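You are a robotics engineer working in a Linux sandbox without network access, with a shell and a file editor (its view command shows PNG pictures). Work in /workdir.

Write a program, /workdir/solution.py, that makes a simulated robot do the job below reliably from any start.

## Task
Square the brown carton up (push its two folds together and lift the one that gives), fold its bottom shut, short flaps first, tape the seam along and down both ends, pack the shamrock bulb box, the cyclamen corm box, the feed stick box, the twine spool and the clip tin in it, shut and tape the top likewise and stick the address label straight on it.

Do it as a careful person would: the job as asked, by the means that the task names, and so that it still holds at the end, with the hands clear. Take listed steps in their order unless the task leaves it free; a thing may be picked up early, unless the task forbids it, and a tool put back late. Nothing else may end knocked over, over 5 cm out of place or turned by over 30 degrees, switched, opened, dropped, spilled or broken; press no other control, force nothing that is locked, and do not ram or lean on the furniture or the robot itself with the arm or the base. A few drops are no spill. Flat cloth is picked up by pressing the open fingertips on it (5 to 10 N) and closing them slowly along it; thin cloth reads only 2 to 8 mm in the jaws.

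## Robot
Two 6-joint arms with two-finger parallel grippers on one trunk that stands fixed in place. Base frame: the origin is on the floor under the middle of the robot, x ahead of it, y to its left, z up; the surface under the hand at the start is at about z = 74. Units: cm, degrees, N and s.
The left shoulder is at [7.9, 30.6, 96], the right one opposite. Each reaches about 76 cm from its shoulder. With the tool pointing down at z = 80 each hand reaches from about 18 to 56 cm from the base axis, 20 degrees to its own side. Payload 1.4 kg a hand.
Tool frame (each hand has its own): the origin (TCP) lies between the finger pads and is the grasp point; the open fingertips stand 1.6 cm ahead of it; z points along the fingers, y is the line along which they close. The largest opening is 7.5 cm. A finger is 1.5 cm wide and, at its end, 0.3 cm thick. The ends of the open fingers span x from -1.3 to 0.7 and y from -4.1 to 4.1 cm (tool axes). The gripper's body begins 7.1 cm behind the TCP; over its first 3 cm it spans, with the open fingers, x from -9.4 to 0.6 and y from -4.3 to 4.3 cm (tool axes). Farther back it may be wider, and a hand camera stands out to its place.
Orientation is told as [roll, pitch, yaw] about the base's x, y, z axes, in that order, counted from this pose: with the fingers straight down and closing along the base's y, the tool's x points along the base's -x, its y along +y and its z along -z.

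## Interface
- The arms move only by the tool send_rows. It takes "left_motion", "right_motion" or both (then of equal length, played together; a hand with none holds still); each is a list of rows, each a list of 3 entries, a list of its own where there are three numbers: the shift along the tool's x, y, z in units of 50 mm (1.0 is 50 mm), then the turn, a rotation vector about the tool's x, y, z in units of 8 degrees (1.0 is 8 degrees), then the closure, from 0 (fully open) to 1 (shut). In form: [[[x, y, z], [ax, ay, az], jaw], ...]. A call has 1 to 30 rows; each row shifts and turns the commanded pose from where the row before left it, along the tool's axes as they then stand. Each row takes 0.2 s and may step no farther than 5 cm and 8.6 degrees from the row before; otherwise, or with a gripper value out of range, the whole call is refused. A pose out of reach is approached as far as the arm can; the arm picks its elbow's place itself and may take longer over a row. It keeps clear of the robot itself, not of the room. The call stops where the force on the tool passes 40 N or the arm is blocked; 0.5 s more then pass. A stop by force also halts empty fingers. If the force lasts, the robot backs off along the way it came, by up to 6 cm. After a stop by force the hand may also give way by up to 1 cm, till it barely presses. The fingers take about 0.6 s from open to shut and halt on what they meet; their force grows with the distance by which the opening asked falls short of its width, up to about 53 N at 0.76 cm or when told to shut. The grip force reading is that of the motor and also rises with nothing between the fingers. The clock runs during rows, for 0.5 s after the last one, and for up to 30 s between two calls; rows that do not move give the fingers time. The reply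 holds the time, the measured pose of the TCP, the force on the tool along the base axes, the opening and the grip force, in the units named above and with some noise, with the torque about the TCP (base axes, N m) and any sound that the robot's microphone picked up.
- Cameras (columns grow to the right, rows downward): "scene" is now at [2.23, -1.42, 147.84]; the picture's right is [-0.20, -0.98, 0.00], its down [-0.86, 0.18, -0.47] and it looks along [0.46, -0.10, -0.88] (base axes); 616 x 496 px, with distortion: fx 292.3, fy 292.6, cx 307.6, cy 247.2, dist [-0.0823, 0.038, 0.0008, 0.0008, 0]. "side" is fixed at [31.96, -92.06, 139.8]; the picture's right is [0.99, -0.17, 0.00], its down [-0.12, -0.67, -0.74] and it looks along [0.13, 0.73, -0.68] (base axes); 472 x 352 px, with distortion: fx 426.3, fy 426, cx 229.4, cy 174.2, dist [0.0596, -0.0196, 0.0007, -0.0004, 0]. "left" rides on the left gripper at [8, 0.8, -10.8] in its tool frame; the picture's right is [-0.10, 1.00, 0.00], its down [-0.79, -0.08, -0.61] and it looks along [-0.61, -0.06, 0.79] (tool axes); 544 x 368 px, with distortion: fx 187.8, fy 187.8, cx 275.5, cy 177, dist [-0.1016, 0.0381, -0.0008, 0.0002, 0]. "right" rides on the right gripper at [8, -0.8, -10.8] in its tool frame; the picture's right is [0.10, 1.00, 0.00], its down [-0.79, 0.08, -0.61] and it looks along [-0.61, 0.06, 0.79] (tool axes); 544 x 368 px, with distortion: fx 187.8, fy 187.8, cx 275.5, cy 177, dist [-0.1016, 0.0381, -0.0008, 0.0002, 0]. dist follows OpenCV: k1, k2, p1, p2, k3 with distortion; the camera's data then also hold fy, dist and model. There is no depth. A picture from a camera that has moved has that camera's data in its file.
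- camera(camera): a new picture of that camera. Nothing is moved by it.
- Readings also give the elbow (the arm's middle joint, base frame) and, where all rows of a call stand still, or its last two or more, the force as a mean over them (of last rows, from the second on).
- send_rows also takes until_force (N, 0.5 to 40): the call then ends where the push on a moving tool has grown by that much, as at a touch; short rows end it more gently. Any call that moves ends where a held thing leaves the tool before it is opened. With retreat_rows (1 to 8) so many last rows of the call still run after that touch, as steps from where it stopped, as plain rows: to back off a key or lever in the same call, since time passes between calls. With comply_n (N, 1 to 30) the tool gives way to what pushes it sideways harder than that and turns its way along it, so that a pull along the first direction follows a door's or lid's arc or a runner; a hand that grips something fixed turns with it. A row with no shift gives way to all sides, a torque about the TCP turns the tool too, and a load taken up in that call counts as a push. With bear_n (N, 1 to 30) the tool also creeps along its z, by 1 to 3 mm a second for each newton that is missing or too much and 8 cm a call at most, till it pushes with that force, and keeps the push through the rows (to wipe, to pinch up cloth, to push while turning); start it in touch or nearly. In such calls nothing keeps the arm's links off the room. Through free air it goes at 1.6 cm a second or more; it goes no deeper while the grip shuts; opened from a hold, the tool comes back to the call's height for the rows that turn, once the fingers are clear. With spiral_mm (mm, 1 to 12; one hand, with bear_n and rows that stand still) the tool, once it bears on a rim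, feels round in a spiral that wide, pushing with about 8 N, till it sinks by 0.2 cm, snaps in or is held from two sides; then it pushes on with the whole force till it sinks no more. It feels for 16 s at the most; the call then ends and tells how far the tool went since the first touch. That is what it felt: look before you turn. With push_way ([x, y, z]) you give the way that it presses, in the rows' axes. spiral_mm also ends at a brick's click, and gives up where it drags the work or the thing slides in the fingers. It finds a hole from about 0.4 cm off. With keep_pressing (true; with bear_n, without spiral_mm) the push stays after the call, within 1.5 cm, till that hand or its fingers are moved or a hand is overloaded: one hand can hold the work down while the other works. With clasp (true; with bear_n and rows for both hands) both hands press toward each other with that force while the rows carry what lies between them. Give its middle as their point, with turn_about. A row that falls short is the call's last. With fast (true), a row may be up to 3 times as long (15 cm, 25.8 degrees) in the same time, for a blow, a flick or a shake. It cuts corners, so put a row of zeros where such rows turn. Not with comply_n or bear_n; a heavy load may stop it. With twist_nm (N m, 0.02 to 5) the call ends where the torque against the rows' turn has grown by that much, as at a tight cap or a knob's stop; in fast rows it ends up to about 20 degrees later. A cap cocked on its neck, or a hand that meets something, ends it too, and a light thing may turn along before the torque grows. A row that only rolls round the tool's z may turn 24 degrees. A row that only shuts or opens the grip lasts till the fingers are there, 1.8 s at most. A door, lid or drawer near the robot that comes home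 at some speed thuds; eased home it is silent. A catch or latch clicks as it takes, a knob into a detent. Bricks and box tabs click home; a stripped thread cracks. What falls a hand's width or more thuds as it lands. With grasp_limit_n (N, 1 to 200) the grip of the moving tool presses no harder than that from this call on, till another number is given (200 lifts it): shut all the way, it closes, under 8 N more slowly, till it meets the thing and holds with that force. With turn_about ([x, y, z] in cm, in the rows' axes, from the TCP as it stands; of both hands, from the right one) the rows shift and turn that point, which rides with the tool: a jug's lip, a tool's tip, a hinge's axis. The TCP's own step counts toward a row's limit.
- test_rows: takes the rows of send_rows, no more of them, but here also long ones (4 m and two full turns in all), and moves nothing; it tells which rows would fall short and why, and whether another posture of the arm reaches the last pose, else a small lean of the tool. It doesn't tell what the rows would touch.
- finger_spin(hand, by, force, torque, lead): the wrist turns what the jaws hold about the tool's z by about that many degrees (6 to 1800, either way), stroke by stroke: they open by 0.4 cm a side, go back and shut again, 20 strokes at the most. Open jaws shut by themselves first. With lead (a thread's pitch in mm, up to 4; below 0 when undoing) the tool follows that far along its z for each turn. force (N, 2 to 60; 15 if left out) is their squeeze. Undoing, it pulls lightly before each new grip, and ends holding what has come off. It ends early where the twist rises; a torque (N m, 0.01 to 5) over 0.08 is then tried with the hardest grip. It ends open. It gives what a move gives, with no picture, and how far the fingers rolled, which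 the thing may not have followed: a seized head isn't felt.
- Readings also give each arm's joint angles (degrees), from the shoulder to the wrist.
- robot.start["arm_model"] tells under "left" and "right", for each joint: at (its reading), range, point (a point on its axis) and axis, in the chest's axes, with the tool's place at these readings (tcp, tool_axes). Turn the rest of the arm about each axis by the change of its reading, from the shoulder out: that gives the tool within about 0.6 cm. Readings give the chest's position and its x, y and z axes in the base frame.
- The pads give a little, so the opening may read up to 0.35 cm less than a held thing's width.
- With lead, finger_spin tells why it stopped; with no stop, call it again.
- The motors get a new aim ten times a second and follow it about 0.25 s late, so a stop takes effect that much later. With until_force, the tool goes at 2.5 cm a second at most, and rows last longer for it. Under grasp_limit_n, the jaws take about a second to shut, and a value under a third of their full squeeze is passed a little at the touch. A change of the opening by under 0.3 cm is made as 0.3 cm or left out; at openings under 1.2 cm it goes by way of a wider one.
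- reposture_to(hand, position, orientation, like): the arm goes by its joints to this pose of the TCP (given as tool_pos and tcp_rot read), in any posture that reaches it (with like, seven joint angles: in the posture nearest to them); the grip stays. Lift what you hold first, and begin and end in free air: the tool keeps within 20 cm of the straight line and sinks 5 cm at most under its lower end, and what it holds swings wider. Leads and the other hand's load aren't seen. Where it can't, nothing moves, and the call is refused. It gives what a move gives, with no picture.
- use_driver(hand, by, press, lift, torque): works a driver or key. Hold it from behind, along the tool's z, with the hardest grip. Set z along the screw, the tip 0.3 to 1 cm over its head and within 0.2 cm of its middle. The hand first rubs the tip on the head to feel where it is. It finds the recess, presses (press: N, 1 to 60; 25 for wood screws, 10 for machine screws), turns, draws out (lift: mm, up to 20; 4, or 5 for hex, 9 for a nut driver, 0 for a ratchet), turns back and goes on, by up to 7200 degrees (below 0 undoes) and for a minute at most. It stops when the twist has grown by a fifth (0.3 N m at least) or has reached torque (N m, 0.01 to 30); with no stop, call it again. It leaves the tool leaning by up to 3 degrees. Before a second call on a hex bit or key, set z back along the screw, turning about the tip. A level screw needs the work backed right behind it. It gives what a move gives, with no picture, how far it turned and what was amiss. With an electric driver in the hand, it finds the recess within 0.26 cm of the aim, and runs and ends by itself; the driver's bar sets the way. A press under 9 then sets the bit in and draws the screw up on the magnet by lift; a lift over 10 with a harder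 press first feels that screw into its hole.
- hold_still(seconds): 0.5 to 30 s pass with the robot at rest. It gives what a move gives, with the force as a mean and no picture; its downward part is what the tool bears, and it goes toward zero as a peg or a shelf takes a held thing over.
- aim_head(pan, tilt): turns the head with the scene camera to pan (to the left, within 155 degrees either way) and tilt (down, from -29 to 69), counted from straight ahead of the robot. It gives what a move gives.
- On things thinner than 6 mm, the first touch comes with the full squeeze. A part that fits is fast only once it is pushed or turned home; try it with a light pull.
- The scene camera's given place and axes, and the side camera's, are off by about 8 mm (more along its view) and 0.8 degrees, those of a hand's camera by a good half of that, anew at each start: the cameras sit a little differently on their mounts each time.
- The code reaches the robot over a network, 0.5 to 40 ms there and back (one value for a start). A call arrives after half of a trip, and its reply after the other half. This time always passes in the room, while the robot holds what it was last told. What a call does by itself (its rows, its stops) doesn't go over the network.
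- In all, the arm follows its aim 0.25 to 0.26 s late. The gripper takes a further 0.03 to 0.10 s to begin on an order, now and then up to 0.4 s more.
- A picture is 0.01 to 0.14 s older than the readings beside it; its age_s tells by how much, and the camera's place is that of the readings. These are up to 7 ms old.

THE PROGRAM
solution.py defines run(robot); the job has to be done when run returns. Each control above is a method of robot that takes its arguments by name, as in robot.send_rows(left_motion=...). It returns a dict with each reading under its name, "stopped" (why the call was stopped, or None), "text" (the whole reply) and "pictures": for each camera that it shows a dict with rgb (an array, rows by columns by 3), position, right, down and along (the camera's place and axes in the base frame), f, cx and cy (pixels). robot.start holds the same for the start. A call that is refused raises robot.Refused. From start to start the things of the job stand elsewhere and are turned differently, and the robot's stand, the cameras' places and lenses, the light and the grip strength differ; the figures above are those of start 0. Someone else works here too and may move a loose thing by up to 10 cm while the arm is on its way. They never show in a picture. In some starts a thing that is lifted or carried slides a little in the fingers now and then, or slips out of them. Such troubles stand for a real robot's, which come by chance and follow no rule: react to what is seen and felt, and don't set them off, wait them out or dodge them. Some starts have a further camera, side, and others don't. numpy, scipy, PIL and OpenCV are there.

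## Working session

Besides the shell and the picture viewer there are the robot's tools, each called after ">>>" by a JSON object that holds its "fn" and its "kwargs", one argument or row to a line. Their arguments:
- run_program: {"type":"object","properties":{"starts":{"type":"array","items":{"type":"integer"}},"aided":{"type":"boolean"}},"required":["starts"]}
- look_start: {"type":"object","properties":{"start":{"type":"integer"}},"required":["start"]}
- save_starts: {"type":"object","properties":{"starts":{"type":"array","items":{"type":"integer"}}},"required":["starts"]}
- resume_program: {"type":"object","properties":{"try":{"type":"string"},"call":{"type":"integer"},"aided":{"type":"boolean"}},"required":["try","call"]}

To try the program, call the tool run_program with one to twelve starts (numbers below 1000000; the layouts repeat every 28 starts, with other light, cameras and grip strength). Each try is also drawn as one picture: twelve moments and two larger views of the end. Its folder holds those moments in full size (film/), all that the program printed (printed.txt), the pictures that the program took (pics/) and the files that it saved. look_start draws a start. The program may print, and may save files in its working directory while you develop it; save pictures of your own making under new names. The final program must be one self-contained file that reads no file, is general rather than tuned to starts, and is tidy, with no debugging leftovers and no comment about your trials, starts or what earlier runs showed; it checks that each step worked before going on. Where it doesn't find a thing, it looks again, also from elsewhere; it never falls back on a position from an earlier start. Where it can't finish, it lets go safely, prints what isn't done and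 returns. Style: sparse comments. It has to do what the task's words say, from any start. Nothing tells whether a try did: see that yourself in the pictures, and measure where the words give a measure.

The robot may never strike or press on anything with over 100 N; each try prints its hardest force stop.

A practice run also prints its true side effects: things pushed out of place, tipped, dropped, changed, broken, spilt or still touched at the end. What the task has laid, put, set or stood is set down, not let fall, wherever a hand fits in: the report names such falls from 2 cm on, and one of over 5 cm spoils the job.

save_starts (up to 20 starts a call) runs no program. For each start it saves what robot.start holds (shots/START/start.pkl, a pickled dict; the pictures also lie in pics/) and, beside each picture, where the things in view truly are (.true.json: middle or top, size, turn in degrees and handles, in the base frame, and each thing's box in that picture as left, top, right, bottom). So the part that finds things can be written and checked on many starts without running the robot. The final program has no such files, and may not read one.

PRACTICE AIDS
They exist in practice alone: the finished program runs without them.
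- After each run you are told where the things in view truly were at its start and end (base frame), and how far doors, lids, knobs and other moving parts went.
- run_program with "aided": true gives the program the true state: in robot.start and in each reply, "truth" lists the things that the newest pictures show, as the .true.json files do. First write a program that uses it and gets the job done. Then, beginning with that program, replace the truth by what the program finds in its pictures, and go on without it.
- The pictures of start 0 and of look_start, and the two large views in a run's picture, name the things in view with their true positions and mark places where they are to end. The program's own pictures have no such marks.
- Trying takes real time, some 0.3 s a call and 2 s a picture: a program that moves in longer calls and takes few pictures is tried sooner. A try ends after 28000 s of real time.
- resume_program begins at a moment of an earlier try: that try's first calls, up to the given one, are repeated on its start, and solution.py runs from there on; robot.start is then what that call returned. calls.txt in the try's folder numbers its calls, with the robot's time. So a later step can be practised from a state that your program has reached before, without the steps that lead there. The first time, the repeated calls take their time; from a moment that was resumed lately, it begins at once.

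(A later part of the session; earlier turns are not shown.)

```bash
cd /workdir && cat src/f_see.py
```

```text
def sample(image, pixels):
    pixels = np.asarray(pixels, np.float32)
    return cv2.remap(np.asarray(image, np.float32), pixels[..., 0], pixels[..., 1], cv2.INTER_LINEAR)


def prism(middle, radius, height, sides=16):
    ring = np.array([heading(a) for a in np.arange(sides) * 360 / sides]) * radius
    return np.vstack([middle + ring + Z * height / 2, middle + ring - Z * height / 2])


def hulls(cam, solids, z):
    """For each convex solid, its outline on the plane and the numbers of the corners that make it."""
    first = 0
    for solid in solids:
        flat = cam.cast(solid, z)[:, :2]
        order = cv2.convexHull(flat.astype(np.float32), returnPoints=False).ravel()
        yield flat[order], order + first
        first += len(solid)


def outline(cam, solids, step):
    """Points on the solids' common outline, as weights of their corners, with their pixels and outward normals."""
    corners = np.vstack(solids)
    shapes = list(hulls(cam, solids, TABLE))
    weights, outs = [], []
    for flat, order in shapes:
        for a, b, edge in zip(order, np.roll(order, -1), np.roll(flat, -1, 0) - flat):
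            shares = np.arange(0.5, np.linalg.norm(corners[a] - corners[b]) / step + 0.2)
            part = np.zeros((len(shares), len(corners)))
            part[:, b] = shares / max(len(shares), 1)
            part[:, a] = 1 - part[:, b]
            weights.append(part)
            outs.append(np.tile(unit([edge[1], -edge[0], 1e-9]), (len(shares), 1)))
    weights, outs = np.vstack(weights), np.vstack(outs)
    points = cam.cast(weights @ corners, TABLE)
    free = (points - cam.pos) @ cam.R[:, 2] > 3
    for flat, _ in shapes:
        edges, to = np.roll(flat, -1, 0) - flat, (points + outs * 0.3)[:, None, :2] - flat
        free &= (edges[:, 0] * to[..., 1] - edges[:, 1] * to[..., 0]).min(1) < 0
    pixels = cam.project(points)
    along = cam.project(points + np.cross(Z, outs) * 0.1) - pixels
    normals = along[:, ::-1] * (-1, 1) / (np.linalg.norm(along, axis=1, keepdims=True) + 1e-9)
    free &= ((pixels > 5) & (pixels < np.array(cam.rgb.shape[1::-1]) - 6)).all(1)
    return weights[free], pixels[free], normals[free]


def borders(cam, solids, inside, outside, reach, step):
    """Finds the step from one colour to the other within some pixels of the outline."""
    weights, pixels, normals = outline(cam, solids, step)
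    if not len(pixels):
        return weights, pixels, normals, 0
    span = np.arange(-reach - 5, reach + 5.1, 0.5)
    lines = pixels[:, None] + normals[:, None] * span[:, None]
    kernel = np.r_[np.ones(6), np.zeros(9)][None] / 6
    match = np.minimum(cv2.filter2D(sample(inside, lines), -1, kernel), cv2.filter2D(sample(outside, lines), -1, kernel[:, ::-1]))
    match *= np.abs(span) <= reach
    blend = cv2.filter2D(sample(outside, lines) - sample(inside, lines), -1, np.sign(np.arange(-4.0, 5))[None]) / 8
    rows, at = np.arange(len(pixels)), np.argmax((match > 0.7) * (2 + blend - 0.4 * np.abs(span) / reach), 1)
    found = match[rows, at] > 0.7
    colours = sample(cam.smooth, lines)[rows[:, None], np.clip(at[:, None] + np.arange(-6, 7), 0, len(span) - 1)]
    before, after = colours[:, :2].mean(1, keepdims=True), colours[:, -2:].mean(1, keepdims=True)
    shares = ((colours - after) * (before - after)).sum(2) / (((before - after) ** 2).sum(2) + 1e-6)
    offsets = span[at] + 0.5 * (np.clip(shares[:, 2:-2], 0, 1).sum(1) - 4.5)
    return weights[found], (pixels + normals * offsets[:, None])[found], normals[found], len(pixels)


def misses(cam, solids, border):
    weights, pixels, normals, _ = border
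    return ((cam.project(weights @ np.vstack(solids)) - pixels) * normals).sum(1)


def refine(cams, shape, guess, inside, spread, reaches=(5, 3, 2), step=0.5):
    """Fits the shape's values to its borders with the table. Gives them, their deviations and the share of the outline seen."""
    values, spread = np.array(guess, float), np.array(spread, float)
    masks = [(cam.mask(*inside) & ~own_hand(cam), cam.mask("table") & ~cam.mask(*inside)) for cam in cams]
    for reach in reaches:
        found = [borders(cam, shape(values), *pair, reach, step) for cam, pair in zip(cams, masks)]
        for scale in (0.5 * reach, 0.25 * reach):
            trials = [shape(values + change) for change in np.vstack([0 * spread, np.diag(spread) * 0.002])]
            r, *moved = (np.concatenate([misses(cam, solids, border) for cam, border in zip(cams, found)]) for solids in trials)
            J = (np.array(moved) - r).T / 0.002
            weights = 0.5 / (1 + (r / scale) ** 2) ** 2
            cover = np.linalg.inv((J.T * weights) @ J + np.eye(len(values)))
            values = values - spread * (cover @ ((J.T * weights) @ r + (values - guess) / spread))
    return values, spread * np.sqrt(np.diag(cover)), (np.abs(r) < 1.2).sum() / max(1, sum(border[3] for border in found))


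def plan_view(cam, image, middle, half, z, cell):
    """The image as a map of the level plane: rows along x, columns along y."""
    steps = np.arange(-round(half / cell), round(half / cell) + 1) * cell
    points = np.stack(np.broadcast_arrays(middle[0] + steps[:, None], middle[1] + steps, z), -1)
    return sample(image, cam.project(points)) * ((points - cam.pos) @ cam.R[:, 2] > 3)


def search(cam, shape, guess, score, reach, turns, cell=0.4, rim=1.6):
    """The place (x, y, yaw) near the guess where the shape best covers what scores high and is rimmed by what scores low."""
    best = (-np.inf,)
    z = np.vstack(shape(guess))[:, 2].mean()
    size = np.linalg.norm(cam.cast(np.vstack(shape(guess)), z)[:, :2] - guess[:2], axis=1).max() + rim + 1
    seen, count = plan_view(cam, score, guess, size + reach, z, cell), round(size / cell)
    for yaw in guess[2] + np.asarray(turns):
        body = np.zeros((2 * count + 1,) * 2, np.uint8)
        for flat, _ in hulls(cam, shape(vec(*guess[:2], yaw)), z):
            cv2.fillConvexPoly(body, np.int32(((flat - guess[:2]) / cell + count)[:, ::-1] * 16), 1, shift=4)
        around = cv2.dilate(body, cv2.getStructuringElement(cv2.MORPH_ELLIPSE, (2 * round(rim / cell) + 1,) * 2)) - body
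        fits = cv2.matchTemplate(seen, np.float32(body / body.sum() - around / around.sum()), cv2.TM_CCORR)
        at = np.unravel_index(fits.argmax(), fits.shape)
        best = max(best, (fits.max(), *(guess[:2] + (np.array(at) - len(fits) // 2) * cell), yaw))
    return np.array(best[1:]), best[0]


def flat_carton(place):
    """The four panels of the folded tube, flaps and all; the place is that of the wall on the table."""
    ex, ey = heading(place[2]), heading(place[2] + 90)
    panels = ((-11.7, 0, 12.3, 0, 13.7), (12.3, 0, 29.2, 0.6, 13.3), (-11.7, 0.35, 5.3, 0.95, 13.3), (5.3, 0.95, 29.2, 0.95, 13.7))
    return [np.array([vec(*place[:2], TABLE + z + up) + ex * s + ey * w for s, z in (p[:2], p[2:4]) for w in (-p[4], p[4]) for up in (0, CARD)])
            for p in panels]


def table_box(front, left, thick=2.35):
    return Box((front + 35, left - 60, TABLE - thick / 2), np.eye(3), (70, 120, thick))


def own_hand(cam):
    """The part of a hand camera's picture that the hand may fill."""
    mask = np.zeros(cam.rgb.shape[:2], np.uint8)
    if cam.name in HANDS:
        p, R = cam.reading
        fingers, body = hand_points(round(cam.opening, 1))
        seen = (cam.pos, cam.R)
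        cam.pos, cam.R = cam.given
        for part in (*np.split(fingers, 2), body[body[:, 0] < 1]):
            cv2.fillConvexPoly(mask, cv2.convexHull(np.int32(cam.project(part @ R.T + p))), 1)
        cam.pos, cam.R = seen
    return cv2.dilate(mask, np.ones((21, 21))) > 0


ARM_SPREAD = vec(0.8, 0.25, 0.25, 2.5, 2.5, 2.5, 1.0, 1.0, 0.5, 0.4, 0.4, 0.4, 0.4, 0.4, 0.4)
HEAD_SPREAD = vec(0.7, 0.7, 0.7, 0.8, 0.8, 1.2)


def calibrate(rig, cams, table, flat, reaches):
    """Fits the errors of the head and the arms to the outlines of the table and the flat carton in all pictures."""
    parts = {"scene": slice(5, 11), "left": slice(11, 26), "right": slice(26, 41)}
    spread = np.r_[np.full(5, 20.0), HEAD_SPREAD, ARM_SPREAD, ARM_SPREAD]
    mean = np.r_[table, flat, np.zeros(36)]
    values = np.r_[table, flat, rig.head_error, rig.arms["left"].errors, rig.arms["right"].errors]
    masks = []
    for cam in cams:
        green, card, free = cam.mask("table"), cam.mask("card"), ~own_hand(cam)
        masks.append([(green, ~green & ~card & free), (card, green)])

    def shapes(v):
        return [table_box(*v[:2]).corners()], flat_carton(v[2:5])

    def residuals(cam, found, v):
        rig.place(cam, v[parts[cam.name]])
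        return np.concatenate([misses(cam, solids, border) for solids, border in zip(shapes(v), found)])

    for reach in reaches:
        found = [[borders(rig.place(cam, values[parts[cam.name]]), solids, *pair, reach, step)
                  for solids, pair, step in zip(shapes(values), pairs, (2, 1))] for cam, pairs in zip(cams, masks)]
        for scale in reach * vec(0.8, 0.4, 0.2):
            normal, slope = np.diag(spread ** -2.0), (values - mean) / spread ** 2
            for cam, border in zip(cams, found):
                used = np.r_[0:5, parts[cam.name]]
                r = residuals(cam, border, values)
                J = np.column_stack([residuals(cam, border, values + step) - r for step in np.eye(41)[used] * 0.01]) / 0.01
                weights = 1 / (1 + (r / scale) ** 2) ** 2 / (1 + scale ** 2)
                # No picture counts for more than the arm's play allows.
                play = J[:, -6:] * 0.1
                W = np.diag(weights) - (play.T * weights).T @ np.linalg.solve(np.eye(6) + (play.T * weights) @ play, play.T * weights)
                normal[np.ix_(used, used)] += J.T @ W @ J
                slope[used] += J.T @ W @ r
            values = values - np.linalg.solve(normal, slope)
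    rig.head_error = values[parts["scene"]]
    for h in HANDS:
        rig.arms[h].errors = values[parts[h]]
        rig.sync(h)
    for cam in cams:
        rig.place(cam)
    return values[:2], values[2:5]


def find_table(cam):
    """The x of the table's front edge and the y of its left one."""
    score = np.float32(cam.mask("table"))
    return search(cam, lambda place: [table_box(*(place[:2] + (-35, 60))).corners()], vec(62, -22, 0), score, 25, [0], 0.5, 4)[0][:2] + (-35, 60)


def find_flat(cam):
    score = np.float32(cam.mask("card")) - cam.mask("table")
    place, fit = search(cam, flat_carton, vec(45, -20, -90), score, 24, np.arange(-45, 46, 3), 0.6, 2.4)
    return place if fit > 1.1 else None


ITEMS = {"shamrock bulb box": ("green", (7.5, 4.8, 4.0)), "cyclamen corm box": ("pink", (7.5, 4.8, 4.0)),
         "feed stick box": ("blue", (9.0, 4.2, 2.4)), "twine spool": ("tan", (4.8, 4.8, 3.8)), "clip tin": ("yellow", (5.4, 5.4, 3.0))}
LABEL = vec(11.4, 7.6, 0.02)


def covered(cam, solids, grow=0):
    """The pixels that the solids fill."""
    mask = np.zeros(cam.rgb.shape[:2], np.uint8)
    for flat, _ in hulls(cam, solids, TABLE):
        rim = edge_points(np.c_[flat, np.full(len(flat), TABLE)], True, 2)
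        cv2.fillPoly(mask, [np.int32(np.clip(cam.project(rim), -2000, 2000) * 16)], 1, shift=4)
    return cv2.dilate(mask, np.ones((2 * grow + 1,) * 2)) > 0


def arms_in_view(rig, cam):
    solids = []
    for hand in set(HANDS) - {cam.name}:
        p, R = rig.pose(hand)
        fingers, body = hand_points(round(rig.opening(hand), 1))
        solids += [part @ R.T + p for part in (*np.split(fingers, 2), body)]
        balls = [prism(middle, radius, 1.5 * radius, 8) for middle, radius in zip(*arm_balls(hand, rig.arms[hand].joints(p, R)))]
        solids += [np.vstack(pair) for pair in zip(balls, balls[1:])]
    return covered(cam, [solid for solid in solids if solid[:, 2].max() < cam.pos[2] - 3], 1)


def locate(cam, shape, guess, reach, turns, colours, others=(), ignore=None, least=0.6, cell=0.4):
    """Looks for a thing of these colours on the table. Gives its place, or None."""
    free = ~own_hand(cam) if ignore is None else ~own_hand(cam) & ~ignore
    score = np.float32((cam.mask(*colours) - 0.3 * cam.mask("table")) * free)
    place, _ = search(cam, shape, np.array(guess, float), score, reach, turns, cell * 1.5)
    score = np.float32((cam.mask(*colours) + 0.7 * cam.mask(*others, *colours) - 0.3 * cam.mask("table")) * free)
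    place, _ = search(cam, shape, vec(*place[:2], guess[2]), score, 3.5, turns, cell)
    scale = np.clip(cam.K[0, 0] / np.linalg.norm(cam.pos - vec(*place[:2], TABLE)), 3, 8)
    place, _, seen = refine([cam], shape, place, colours + others, (1.5, 1.5, 10), (scale, 3, 2))
    body = covered(cam, shape(place))
    filled = (cam.mask(*colours) & body & free).sum() / max(1, (body & free).sum())
    return place if seen > 0.2 and filled > least else None


def item_shape(size):
    if size[0] == size[1]:
        return lambda place: [prism(vec(*place[:2], TABLE + size[2] / 2), size[0] / 2, size[2])]
    return lambda place: [Box(vec(*place[:2], TABLE + size[2] / 2), turn(Z, place[2]), size).corners()]


def find_item(cam, name, near, reach, ignore=None):
    colour, size = ITEMS[name]
    turns = [0] if size[0] == size[1] else np.arange(-90, 90, 7.5)
    others = ("white", "print") if colour == "green" else ("white",)
    place = locate(cam, item_shape(size), vec(*near[:2], 0), reach, turns, (colour,), others, ignore, 0.12 if colour == "green" else 0.3)
    return None if place is None else Item(name, vec(*place[:2], TABLE + size[2] / 2), place[2], size)


def gun_shape(place):
    middle, axes = lying_gun(place)
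    return [Box(middle + axes @ vec(-8.8, -1.65, 0), axes, (13.1, 2.3, 3.3)).corners(), prism(middle + axes @ vec(3.9, 1, 0), 5.25, 4.8, 24)]


def lying_gun(place):
    return vec(*place[:2], TABLE + 2.9), turn(Z, place[2])


def find_gun(cam, near, reach, ignore=None):
    """From close above, only a part of the gun shows, so it has to lie about as expected."""
    most = 30 if cam.name in HANDS and reach < 20 else 180
    return locate(cam, gun_shape, near, reach, np.arange(-most, most + 1, 5), ("red", "tape"), ("warm",), ignore, 0.4)


def feeder_boxes(place, under=0.0):
    """The place is that of the label, which points away from the robot."""
    top, axes = vec(*place[:2], TABLE + 7.5), turn(Z, place[2])
    return {"feeder": Box(top + axes @ vec(2.85, 0, -3.75), axes, (10.7, 11.8, 7.5)), "feeder label": Box(top - Z * under / 2, axes, LABEL + Z * under)}


def feeder_shape(place):
    return [box.corners() for box in feeder_boxes(place).values()]


def find_feeder(cam, near, reach, ignore=None):
    return locate(cam, feeder_shape, near, reach, np.arange(-45, 46, 5), ("grey", "white"), (), ignore)


def poster_box(place):
    axes = turn(Z, place[2]) @ turn(Y, 27)
    return Box(vec(*place[:2], TABLE) + axes @ vec(0.2, 0, 14.85), axes, (0.4, 42, 29.7))


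def find_poster(cam, table):
    def shape(place):
        return [poster_box(place).corners()]

    score = np.float32(cam.mask("white")) - cam.mask("table")
    place, _ = search(cam, shape, vec(table[0] + 45, table[1] - 60, 0), score, 20, np.arange(-24, 25, 3), 0.6)
    return refine([cam], shape, place, ("grey", "white"), (2, 2, 4))[0]


def track(cam, guess, reach, turns, shear):
    """The carton on the table near the guess, the share of its outline that is seen, and the share that the picture denies."""
    def carton(v):
        return guess.but(middle=vec(*v[:2], 0), axes=turn(Z, v[2]) @ guess.axes, shear=max(guess.shear + v[3], 1.0)).on_table()

    def shape(v):
        return [box.corners() for box in carton(v).panels()]

    card, table = cam.mask("card", "tape"), cam.mask("table")
    angles = np.linspace(-turns, turns, 2 * round(turns / 3) + 1)
    place, _ = search(cam, lambda p: shape(np.r_[p, 0]), vec(*guess.middle[:2], 0), np.float32(card) - table, reach, angles)
    values, _, seen = refine([cam], shape, np.r_[place, 0], ("card", "tape"), (2, 2, 6, shear + 1e-3), (10, 6, 3, 2), 0.7)
    _, pixels, normals = outline(cam, shape(values), 0.7)
    inner, outer = (pixels[:, None] + normals[:, None] * side * np.arange(3, 9)[:, None] for side in (-1, 1))
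    body = covered(cam, shape(values))
    wrong = (sample(table & body, inner).min(1) > 0.5) | (sample(card & ~body, outer).min(1) > 0.5)
    return carton(values), seen, wrong.mean()
```

```bash
cd /workdir && cat src/h_square.py src/i_fold.py
```

```text
def jaw_for(opening):
    return float(np.clip(1 - opening / 7.5, 0, 1))


def pressed(poses, jaw, forces, point=TIP):
    forces = np.broadcast_to(forces, (len(poses), 3))
    return [(p, R, jaw, (force, point)) for (p, R), force in zip(poses, forces)]


def spun(z, x, angles=(0, -50, 50, -100, 100)):
    return [aim(z, turn(z, a) @ x) for a in angles]


def moved(a, b):
    return np.linalg.norm(a.middle - b.middle) + 0.2 * np.linalg.norm(rotvec(a.axes.T @ b.axes)) + 0.15 * abs(a.shear - b.shear)


# The tube's angle, its shift to the right, the push along the right wall and across it, and the right hand's lean.
CRACKING = [(2, 0, 21, 0), (9, 0, 21, 2), (15, 0, 17, 3.5), (26, 0, 12, 3.5), (36, 0, 10, 3), (47, 0, 9, 3), (58, 0, 8, 3), (69, 0, 7, 3)]
RAISING = [(0, 0, 7, 2, 10), (26, 0, 10, 3.5, 10), (36, 0, 9, 3, 10), (47, 0, 8, 3, 7), (60, 0, 7, 3, 0), (75, 0, 8, 3, -10), (90, 0, 8, 3, -23),
           (90, 0.2, 7, 3, -23), (90, 9, 7, 3, -23), (105, 9, 10, 2.5, -35), (120, 9, 7, 2.5, -42), (138, 9, 4, 2.5, -46)]
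SQUARE, AJAR = 8, 7
CLASP = 5.2


class Tube:
    """The carton's states on the way through some steps, a centimetre left of where it lies."""

    def __init__(self, flat, steps):
        self.ex, self.ey = ex, ey = flat.axes[:, 0], flat.axes[:, 2]
        angles = [max(step[0], flat.shear) for step in steps]
        feet = [vec(*flat.wall(0)[0][:2], TABLE) + ex * (step[1] * (flat.shear < 50) - 1) for step in steps]
        self.states = [lying_carton(foot, ex, angle) for foot, angle in zip(feet, angles)]
        self.scenes = [state.panels() for state in self.states]
        self.left = [foot - ey * 3 - ex * 12.6 + Z * (2.5 if step[1] else 0.1) for foot, step in zip(feet, steps)]
        self.right = [foot - ey * 3 + ex * 12 + self.way(angle) * 17 + Z * CARD for foot, angle in zip(feet, angles)]
        self.pushes = [self.way(angle + 90) * step[3] - self.way(angle) * step[2] for angle, step in zip(angles, steps)]
        self.braces = [ex * (3 + step[1] / 3) if step[1] else ex * (-push @ ex - 1) - Z * 4 for push, step in zip(self.pushes, steps)]

    def way(self, angle):
        return self.ex * cos(angle) + Z * sin(angle)

    def leaning(self, side, swing, lean, flip=1):
        d = turn(Z, side * swing) @ self.ex * side
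        return aim(d * sin(lean) - Z * cos(lean), -cross(Z, d) * side * flip)


class Squarer(Eyes):
    def must(self, paths, **options):
        if not self.rig.follow(paths, **options):
            raise Failed(f"a move was cut short: {self.rig.last['stopped'] or 'out of reach'}")

    def bracing(self, flat, **more):
        """The left fingertip's path at the left fold, and how hard the hand is put to it."""
        room, tube = self.room, Tube(flat, RAISING[:SQUARE + 1])
        choices = [tube.leaning(1, 0, 35, -1)] + [tube.leaning(1, swing, 35 + swing / 8) for swing in (0, 25, 50, 65)]
        poses = room.stroke("left", tube.left[:2], choices, tube.scenes, stiff=(20, 20, 20), wanted=1.5, other=(), **more)
        cost = room.cost
        poses += room.stroke("left", tube.left[2:], [poses[-1][1]], tube.scenes[2:], after=poses[-1][1], other=(), **more)
        return pressed(poses, 1, tube.braces), max(cost, room.cost / 1.5)

    def cracking(self, flat, **more):
        """The right fingertip's corner in the right fold."""
        tube, corner = Tube(flat, CRACKING), vec(0.7, 0.3, 1.6)
        choices = [tube.leaning(-1, *pair) for pair in ((60, 47), (40, 44), (20, 42))]
        tips, scenes = [tube.right[0] + tube.ex * 3] + tube.right, tube.scenes[:1] + tube.scenes
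        poses = self.room.stroke("right", tips, choices, scenes, point=corner, stiff=(10, 10, 10), wanted=1.5, other=(), **more)
        return pressed(poses[1:], 1, tube.pushes, corner), self.room.cost

    def raising(self, flat, **more):
        """The right fingers' flank on the right fold, leaning over it more and more."""
        tube = Tube(flat, RAISING)
        axes = [aim(-tube.way(90 - step[4]) + tube.ey * 0.15, -tube.ey) for step in RAISING]
        flank = vec(0, -0.8 * np.sign(axes[0][:, 1] @ tube.ex), 0.4)
        tips = [tip + Z * 0.3 for tip in tube.right]
        poses = self.room.stroke("right", tips, [axes], tube.scenes, point=flank, stiff=(6, 0.7, 6), other=(), **more)
        return pressed(poses, 1, tube.pushes, flank), 2 * self.room.cost

    def squaring_cost(self, flat, bound=np.inf):
        cost = 0
        for plan in (self.bracing, self.cracking, self.raising):
            if cost < bound:
                cost = max(cost, plan(flat, skip=("item",))[1])
        return cost

    def opening_place(self):
        """The flat carton as it lies or, if the hands lack room there, slid to the nearest place where they have it."""
        flat = self.carton
        best = (0 if flat.shear > AJAR else self.squaring_cost(flat), flat)
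        if best[0] < 4:
            return flat
        foot, way = flat.wall(0)[0], bearing(flat.axes[:, 0])
        fixed = [box for key, box in self.room.boxes.items() if not key.startswith(("table", "item"))]
        shifts = product((0, -4, -8, -12), (0, -4, 4), (0, -90 - way, -80 - way))
        for dx, dy, yaw in sorted(shifts, key=lambda d: np.hypot(*d[:2]) + 0.3 * abs(d[2]))[1:]:
            half, there = (lying_carton(foot + vec(dx, dy, 0) * s, heading(way + yaw * s), 2) for s in (0.5, 1))
            points = np.vstack([edge_points(box.corners()[[0, 2, 6, 4]], True, 2) for box in half.panels() + there.panels()])
            if foot[0] + dx > self.table[0] + 7 and points[:, 0].min() > 19 and min(box.distance(points).min() for box in fixed) > 1.2:
                best = min(best, (self.squaring_cost(there, best[0]), there), key=lambda option: option[0])
                if best[0] < 2:
                    break
        return best[1]

    def slide(self, there):
        """Drags the flat carton under the right hand's open fingertips."""
        flat = self.carton
        tips = [c.wall(0)[0] + c.axes[:, 0] * 10.5 + Z * 1.1 for c in (flat, there)]
        choices = [[aim(c.axes[:, 2] * sin(lean) - Z * cos(lean), -c.axes[:, 2]) for c in (flat, there)] for lean in (5, 25)]
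        bent = Box(PLATFORM.middle, PLATFORM.axes, PLATFORM.half * 2 + 9)
        start, end = self.room.stroke("right", tips, choices, [[bent]] * 2, opening=7.5, stiff=(20, 0.5, 20), skip=("table",), other=())
        self.rest("left")
        self.go("right", start[0] + Z * 5, start[1], 0)
        if moved(flat, self.see_carton(free=HANDS)) < 2:
            pull = -Z * 11 + unit(end[0] - start[0]) * 4
            self.must({"right": [start, (*start, 0, (-Z * 11, TIP)), (*start, 0, (pull, TIP)), end, (), (*end, 0, NO_PUSH)]}, step=0.8, spin=2.5)
            self.must({"right": [(end[0] + Z * 6,)]})
            self.see_carton(there, reach=8, free=HANDS)

    def square(self, hover):
        """Pushes the folds together and lifts the right one, then folds the tube well past square, so that it stays open."""
        flat = self.carton
        ex, ajar = flat.axes[:, 0], flat.shear > AJAR
        left, right = self.bracing(flat)[0], (self.raising if ajar else self.cracking)(flat)[0]
        self.go("left", left[0][0] + Z * 6, left[0][1], 1)
        self.go("right", right[0][0] + ex * 3 + Z * 6, right[0][1], 1)
        if moved(flat, self.see_carton(free=HANDS)) > 0.8:
            return False
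        self.must({"left": [(left[0][0] + Z,)]}, step=1.5)
        self.must({"left": [(*left[0][:3], (-Z * 3, TIP))]}, step=0.3)
        if not ajar:
            self.crack(flat, left[0], right, hover)
            there = Tube(flat, CRACKING).states[2]
            seen = self.see_tube(there, (18, 6))
            if seen.shear <= AJAR or np.linalg.norm((seen.wall(0)[0] - there.wall(0)[0]) @ there.axes * (1, 1, 0.5)) > 1.8:
                self.must({"left": [(None, None, 1, NO_PUSH), (left[0][0] + Z * 6,)]}, step=0.8)
                return False
            flat = lying_carton(flat.wall(0)[0], ex, seen.shear)
            right = self.raising(flat)[0]
            self.go("right", right[0][0] + ex * 3 + Z * 3, right[0][1], 1, 1.5)
        self.raise_tube(flat, left, right)
        return self.see_tube(self.carton, (88, 58, 28), HANDS).shear > 72

    def crack(self, flat, left, right, hover):
        """A flat tube opens only if the right fingertip meets its fold between the two layers, so that height is felt from the table."""
        rig, tube = self.rig, Tube(flat, CRACKING)
        p, R, _, (_, corner) = right[0]
        ex = tube.ex
        left = pressed([left[:2]] * len(right), 1, tube.braces)
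        self.must({"right": [(p + ex * 3 + Z * 0.5,)]}, step=1.5)
        self.must({"right": [(p + ex * 3 - Z * 0.5, R, 1, (-Z * 3, corner))]}, step=0.3)
        level = rig.pose("right")[0][2] + hover
        p = vec(*p[:2], level)
        for gap in (3, 2.6, 2.2, 1.8):
            self.must({"right": [(p + ex * gap, R, 1, NO_PUSH)]}, step=0.3)
            p[2] += 0.7 * (level - rig.pose("right")[0][2])
        self.must({"right": [(p, R, 1, (-ex * 4, corner))]}, step=0.3)
        light = (None, None, None, (ex * 3 - Z * 4, TIP))
        if (p - rig.pose("right")[0]) @ ex < 1.3:
            self.must({"left": [light, left[0]], "right": [(p, R, 1, (-ex * 7, corner)), (p, R, 1, right[0][3])]}, step=0.6)
            self.must({"left": left[1:], "right": right[1:]}, step=0.6)
            self.must({"left": [light], "right": [pose[:3] + (NO_PUSH,) for pose in right[:2:-1]]}, step=1)
            p, R = right[3][:2]
        self.must({"right": [(p + ex * 4, R, 1, NO_PUSH)]}, step=0.8)

    def raise_tube(self, flat, left, right):
        tube = Tube(flat, RAISING)
        p, R, _, (_, flank) = right[0]
        ex = tube.ex
        self.must({"right": [(p + ex * 2.5, R)]}, step=1.2)
        self.must({"right": [(p, R, 1, (-ex * 3, flank))]}, step=0.4)
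        self.must({"left": left, "right": right[:len(left)]}, step=0.6)
        p, R = left[-1][:2]
        self.must({"left": [(p - ex * 2 + Z, R, 1, NO_PUSH), (p - ex * 3 + Z * 4,)]})
        self.carton = tube.states[SQUARE]
        self.rest("left")
        self.must({"right": right[SQUARE + 1:]}, step=0.6)
        self.rig.wait(2)
        p, R = right[SQUARE][:2]
        self.must({"right": right[-2:SQUARE - 1:-1] + [(p, R, 1, NO_PUSH)]}, step=0.8)
        self.must({"right": [(p + tube.way(30) * 5,), (p + tube.way(30) * 9 + Z * 3,)]}, step=0.6)

    def clasp_plan(self, place, way, roll, lift):
        """The shut right fingertips on one end wall, and on the other the open left ones, which turn the carton and keep it square.
        Fingers hold on a wall only while they are nearly level."""
        room, carton = self.room, self.carton
        start = bearing(carton.axes[:, 0])
        square = 92 + np.clip(0.5 * (90 - carton.shear), -6, 6) if carton.limp else 90.0
        states = [carton] * 2
        for s in np.linspace(0, 1, 7):
            state = carton.but(shear=carton.shear + (square - carton.shear) * min(2 * s, 1)).rolled(roll * s)
            states.append(state.at(carton.middle + (vec(*place, 0) - carton.middle) * s, start + wrap(way - start) * s).on_table(lift))
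        states += [states[-1].on_table(-0.2), states[-1].on_table()]
        ups = np.sign(np.round(carton.axes[2] + states[-1].axes[2]))
        scenes = [c.panels() for c in states]
        outs = np.r_[3.5, np.zeros(len(states) - 2), 3.5] + CARD / 2
        tips = {h: [c.wall(i)[0] - c.wall(i)[1] * 3.8 * ups[1] + c.axes[:, 2] * 1.5 * ups[2] + c.wall(i)[2] * out for c, out in zip(states, outs)]
                for h, i in zip(HANDS, (3, 1))}
        sides = [side for side in (Z, -Z, Y, -Y)[:2 if carton.limp else 4] if max(c.axes[2] @ side for c in states) < 0.3]
        choices = [[aim(-c.wall(3)[2], c.axes @ side) for c in states] for side in sides]
        left = room.stroke("left", tips["left"], choices, scenes, opening=CLASP, stiff=(30, 0.8, 30), play=15 if roll else 30, slack=2, dip=9, other=())
        for rises, more in (((22, 10), dict(play=10, dip=10)), ((40, 65, 90), dict(play=30))):
            choices = [[aim(-ex, Z * sin(a) - ey * cos(a)) @ turn(Y, -27) for ex, ey, _ in (c.frame() for c in states)] for a in rises]
            right = room.stroke("right", tips["right"], choices, scenes, point=FRONT, stiff=(3, 0.8, 1), slack=0, other=(), **more)
            if roll or room.cost < 8:
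                break
        return states, {"left": left, "right": right}

    def carry(self, place, way, roll=0, lift=1.2):
        """Takes the carton between both hands, rolls it about its seam and sets it down at a place, with the seam a given way."""
        rig = self.rig
        for _ in range(3):
            states, poses = self.clasp_plan(place, way, roll, lift)
            squeeze = np.array([c.axes[:, 0] for c in states[1:-1]]) * (8.5 if roll else 7)
            paths = {"left": pressed(poses["left"][1:-1], jaw_for(CLASP), squeeze), "right": pressed(poses["right"][1:-1], 1, -squeeze)}
            for h in HANDS:
                self.go(h, *poses[h][0], paths[h][0][2])
            if moved(self.carton, self.see_carton(free=HANDS)) < 1:
                break
        self.must({h: [paths[h][0][:3]] for h in HANDS}, step=0.7)
        self.must({h: [(None, None, None, (paths[h][0][3][0] * k / 5, TIP)) for k in range(1, 6)] for h in HANDS})
        for first, last in ((1, 4), (4, 6), (6, 8)):
            self.must({h: paths[h][first:last] for h in HANDS}, step=1.0, spin=4)
            tips = [p + R @ TIP for p, R in map(rig.pose, HANDS)]
            if (tips[1] - tips[0]) @ states[last].axes[:, 0] < LONG - 3:
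                print("The carton has slipped from the hands.")
                break
        else:
            self.must({h: paths[h][-1:] for h in HANDS}, step=0.5)
            last = len(states) - 1
        self.must({h: [(None, None, None, (rig.goal[h][3][0] * k / 4, TIP)) for k in (3, 2, 1, 0)] for h in HANDS})
        self.must({h: [(rig.goal[h][0] + states[last].axes[:, 0] * side * 3.5 + Z * 0.2,)] for h, side in zip(HANDS, (-1, 1))}, step=0.8)
        ends = (states[-1], states[0]) if roll else states[-1:]
        self.see_carton(*(c.but(shear=90.0).at(states[last].middle, bearing(states[last].axes[:, 0])) for c in ends), free=HANDS)

    def bring(self, place, way, within=2.0):
        """Shifts the carton to a place; it is lifted only while it stands on open flaps."""
        for slack in (0, 1.5, 2.5, 3.5):
            if moved(self.carton, self.carton.at(place, way)) < within + slack and abs(self.carton.shear - 90) < 4 + slack:
                return
            self.carry(place, way, 0, 1.2 * (self.carton.stance == BOTTOM_UP))
        raise Failed("the carton did not come to its place")


HEEL = vec(-5, 0, -1.85)
SOFT_GRIP, FULL_GRIP, PIN = 12, 200, 17


class Folder(Squarer):
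    def flap_stroke(self, hand, i, angles, choices, offset=0.0, radius=6.7, force=(3, 0), **more):
        carton = self.carton
        flaps = [carton.flap(carton.upper, i, a) for a in angles]
        tips = [hinge + way * r + out * 0.4 + offset for (hinge, _, way, out), r in zip(flaps, np.broadcast_to(radius, len(flaps)))]
        poses = self.room.stroke(hand, tips, choices, [carton.folded({i: a}).panels() for a in angles], **more)
        return pressed(poses, 1, [force[1] * way - force[0] * out for _, _, way, out in flaps])

    def approach(self, hand, pose, offset, wanted=2.5):
        self.go(hand, pose[0] + offset, pose[1], pose[2], wanted)

    def fold_short(self, peak):
        carton, angles = self.carton, np.linspace(0, peak, 10)
        paths = {}
        for hand, i in zip(HANDS, (3, 1)):
            out = carton.wall(i)[2]
            ways = [out * cos(a) - carton.frame()[1] * sin(a) for a in (0, 25, 45)]
            choices = [[aim(-way * sin(lean) - Z * cos(lean), way) for lean in np.interp(angles, (0, 135), (55, 12))] for way in ways]
            paths[hand] = self.flap_stroke(hand, i, angles, choices, other=())
            self.approach(hand, paths[hand][0], out * 3)
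        self.must(paths, step=0.8)
        self.must({h: [p[:3] + (NO_PUSH,) for p in path[:1:-1]] for h, path in paths.items()}, step=1.2)
        self.see_carton(carton.folded({1: peak * 0.55, 3: peak * 0.55}), free=HANDS)

    def pinch_poses(self, carton, i, angles, **more):
        """The left hand on the left edge of a long flap, rolling with it."""
        ex = carton.frame()[0]
        flaps = [carton.flap(carton.upper, i, a) for a in angles]
        tips = [hinge + way * 7 - ex * 10.8 for hinge, _, way, _ in flaps]
        choices = [[aim(ex * cos(dip) - way * sin(dip), -way) for _, _, way, _ in flaps] for dip in (10, 25, 0)]
        scenes = [carton.panels(without=[(carton.upper, i)])] * len(angles)
        poses = self.room.stroke("left", tips, choices, scenes, point=np.zeros(3), opening=0.4, stiff=(40, 4, 40), **more)
        return pressed(poses, 1, -Z * 2)

    def take_flap(self, pose):
        p, R = pose[:2]
        self.approach("left", (p, R, 0.3), -R[:, 2] * 6, 2)
        if moved(self.carton, self.see_carton()) > 1:
            raise Failed("the carton has moved")
        self.must({"left": [(p,)]}, step=1)
        self.must({"left": [(p, R, 1)]}, grasp_limit_n=FULL_GRIP)
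        if not 0.12 < self.rig.opening("left") < 0.6:
            raise Failed("the long flap was not gripped")

    def leave_flap(self, pose, jaw):
        p, R = pose[:2]
        self.must({"left": [(p, R, jaw, NO_PUSH)]})
        self.must({"left": [(p - R[:, 2] * 6,)]}, step=1)

    def fold_near(self):
        """The right hand's fingers bar the short flaps until the near long one lies over them."""
        carton = self.carton
        ex, ey, top = carton.frame()
        near = carton.sides()[0]
        flat = carton.folded({1: 90, 3: 90})
        R = aim(-ex * sin(37) - Z * cos(37), Z)
        bar = (top + ey * 2.2 - Z * 0.8 - R @ HEEL, R, 1, (-Z * 4, HEEL))
        above = self.room.ease("right", top + ey * 2.5 + Z * 10 + ex * 4, R, HEEL, other=(), extra=flat.panels())[:2] + (1, NO_PUSH)
        path = self.pinch_poses(flat, near, (0, 14, 28, 42, 55, 66, 76), other=())
        self.take_flap(path[0])
        self.approach("right", above, 0, 2)
        self.must({"right": [(bar[0] + Z * 4, R), bar]}, step=0.8)
        self.must({"left": path[:4]}, step=0.7, spin=4)
        self.must({"right": [(bar[0] + Z, R, 1, NO_PUSH), (bar[0] + Z * 4,), above, (above[0] + ex * 8 - ey * 4,)]}, step=1.2)
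        self.must({"left": path[4:] + [pose[:3] + (NO_PUSH,) for pose in path[:2:-1]]}, step=0.8, spin=4)
        self.leave_flap(path[3], 0.6)
        self.see_carton(flat.folded({near: 33}), free=HANDS)

    def holding(self):
        """The open left hand's way over the near flap, until it has a fingertip on each."""
        ex, ey, _ = self.carton.frame()
        choices = [aim(ex * sin(a) - Z * cos(a), -Z) for a in (40, 25)] + [aim(ex * sin(45) - Z * cos(45), Z)]
        path = self.flap_stroke("left", self.carton.sides()[0], (12, 30, 50, 65, 80, 92), choices, ey * 4.1 - ex * 8.7, np.linspace(6.8, 4, 6), (5, 2),
                                opening=7.5, stiff=(20, 0.5, 20), other=())
        return [(p, R, 0, push) for p, R, _, push in path]

    def hold_shut(self):
        """The left hand bends the far flap down and the right one pins it; then the open left hand takes the near one along and holds both."""
        rig, carton = self.rig, self.carton
        ex = carton.frame()[0]
        far = carton.sides()[1]
        path = self.pinch_poses(carton, far, np.linspace(carton.flaps[carton.upper, far], 77, 6), other=())
        right = self.flap_stroke("right", far, (77, 92), spun(-ex * 0.8 - Z, -cross(Z, ex)), ex * 5, 6.2, stiff=(0.6, 0.6, 0.4), other=self.holding()[:3])
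        self.take_flap(path[0])
        self.must({"left": path}, step=0.7, spin=4)
        self.carton = carton.folded({far: 77})
        self.approach("right", right[0], Z * 4, 2)
        self.must({"right": [right[0][:3], (None, None, 1, (-Z * 5, TIP))]}, step=0.6)
        self.leave_flap(path[-1], 0.83)
        self.must({"right": [right[1][:3], (None, None, 1, (-Z * PIN - cross(Z, ex), TIP))]}, step=0.6)
        if moved(carton, self.see_carton(carton.folded({far: 90}))) > 3:
            raise Failed("the carton slid away under the far flap")
        carton = self.carton
        ex, ey, _ = carton.frame()
        left = self.holding()
        self.approach("left", left[0], Z * 1.5 - ex * 5, 1.5)
        self.must({"left": [left[0][:3]] + left[1:] + [(None, None, 0, (ex + ey * 1.5 - Z * 12, TIP)), ()]}, step=0.6)
        p = right[-1][0]
        self.must({"right": [(p, None, 1, NO_PUSH), (p + Z * 7 + ex * 4,)]}, step=1.2)
        self.bear_down(left[-1])
        self.see_carton(carton.folded({0: 90, 1: 90, 2: 90, 3: 90}), free=("right",))
        if moved(carton, self.carton) > 2 or abs(rig.pose("left")[0][2] - rig.goal["left"][0][2]) > 1.2:
            raise Failed("the flaps are not held shut")

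    def bear_down(self, pose):
        """Only steep fingers get a hold on the card. They push toward the carton's middle, or it would tip."""
        ex = self.carton.frame()[0]
        p, R = self.rig.pose("left")
        tip = vec(*(p + R @ TIP)[:2], (pose[0] + pose[1] @ TIP)[2])
        steep = aim(ex * sin(28) - Z * cos(28), pose[1][:, 0])
        self.must({"left": [(tip - steep @ TIP, steep, 0, (ex * 3.5 - Z * PIN, TIP))]}, step=0.6, spin=3)
```

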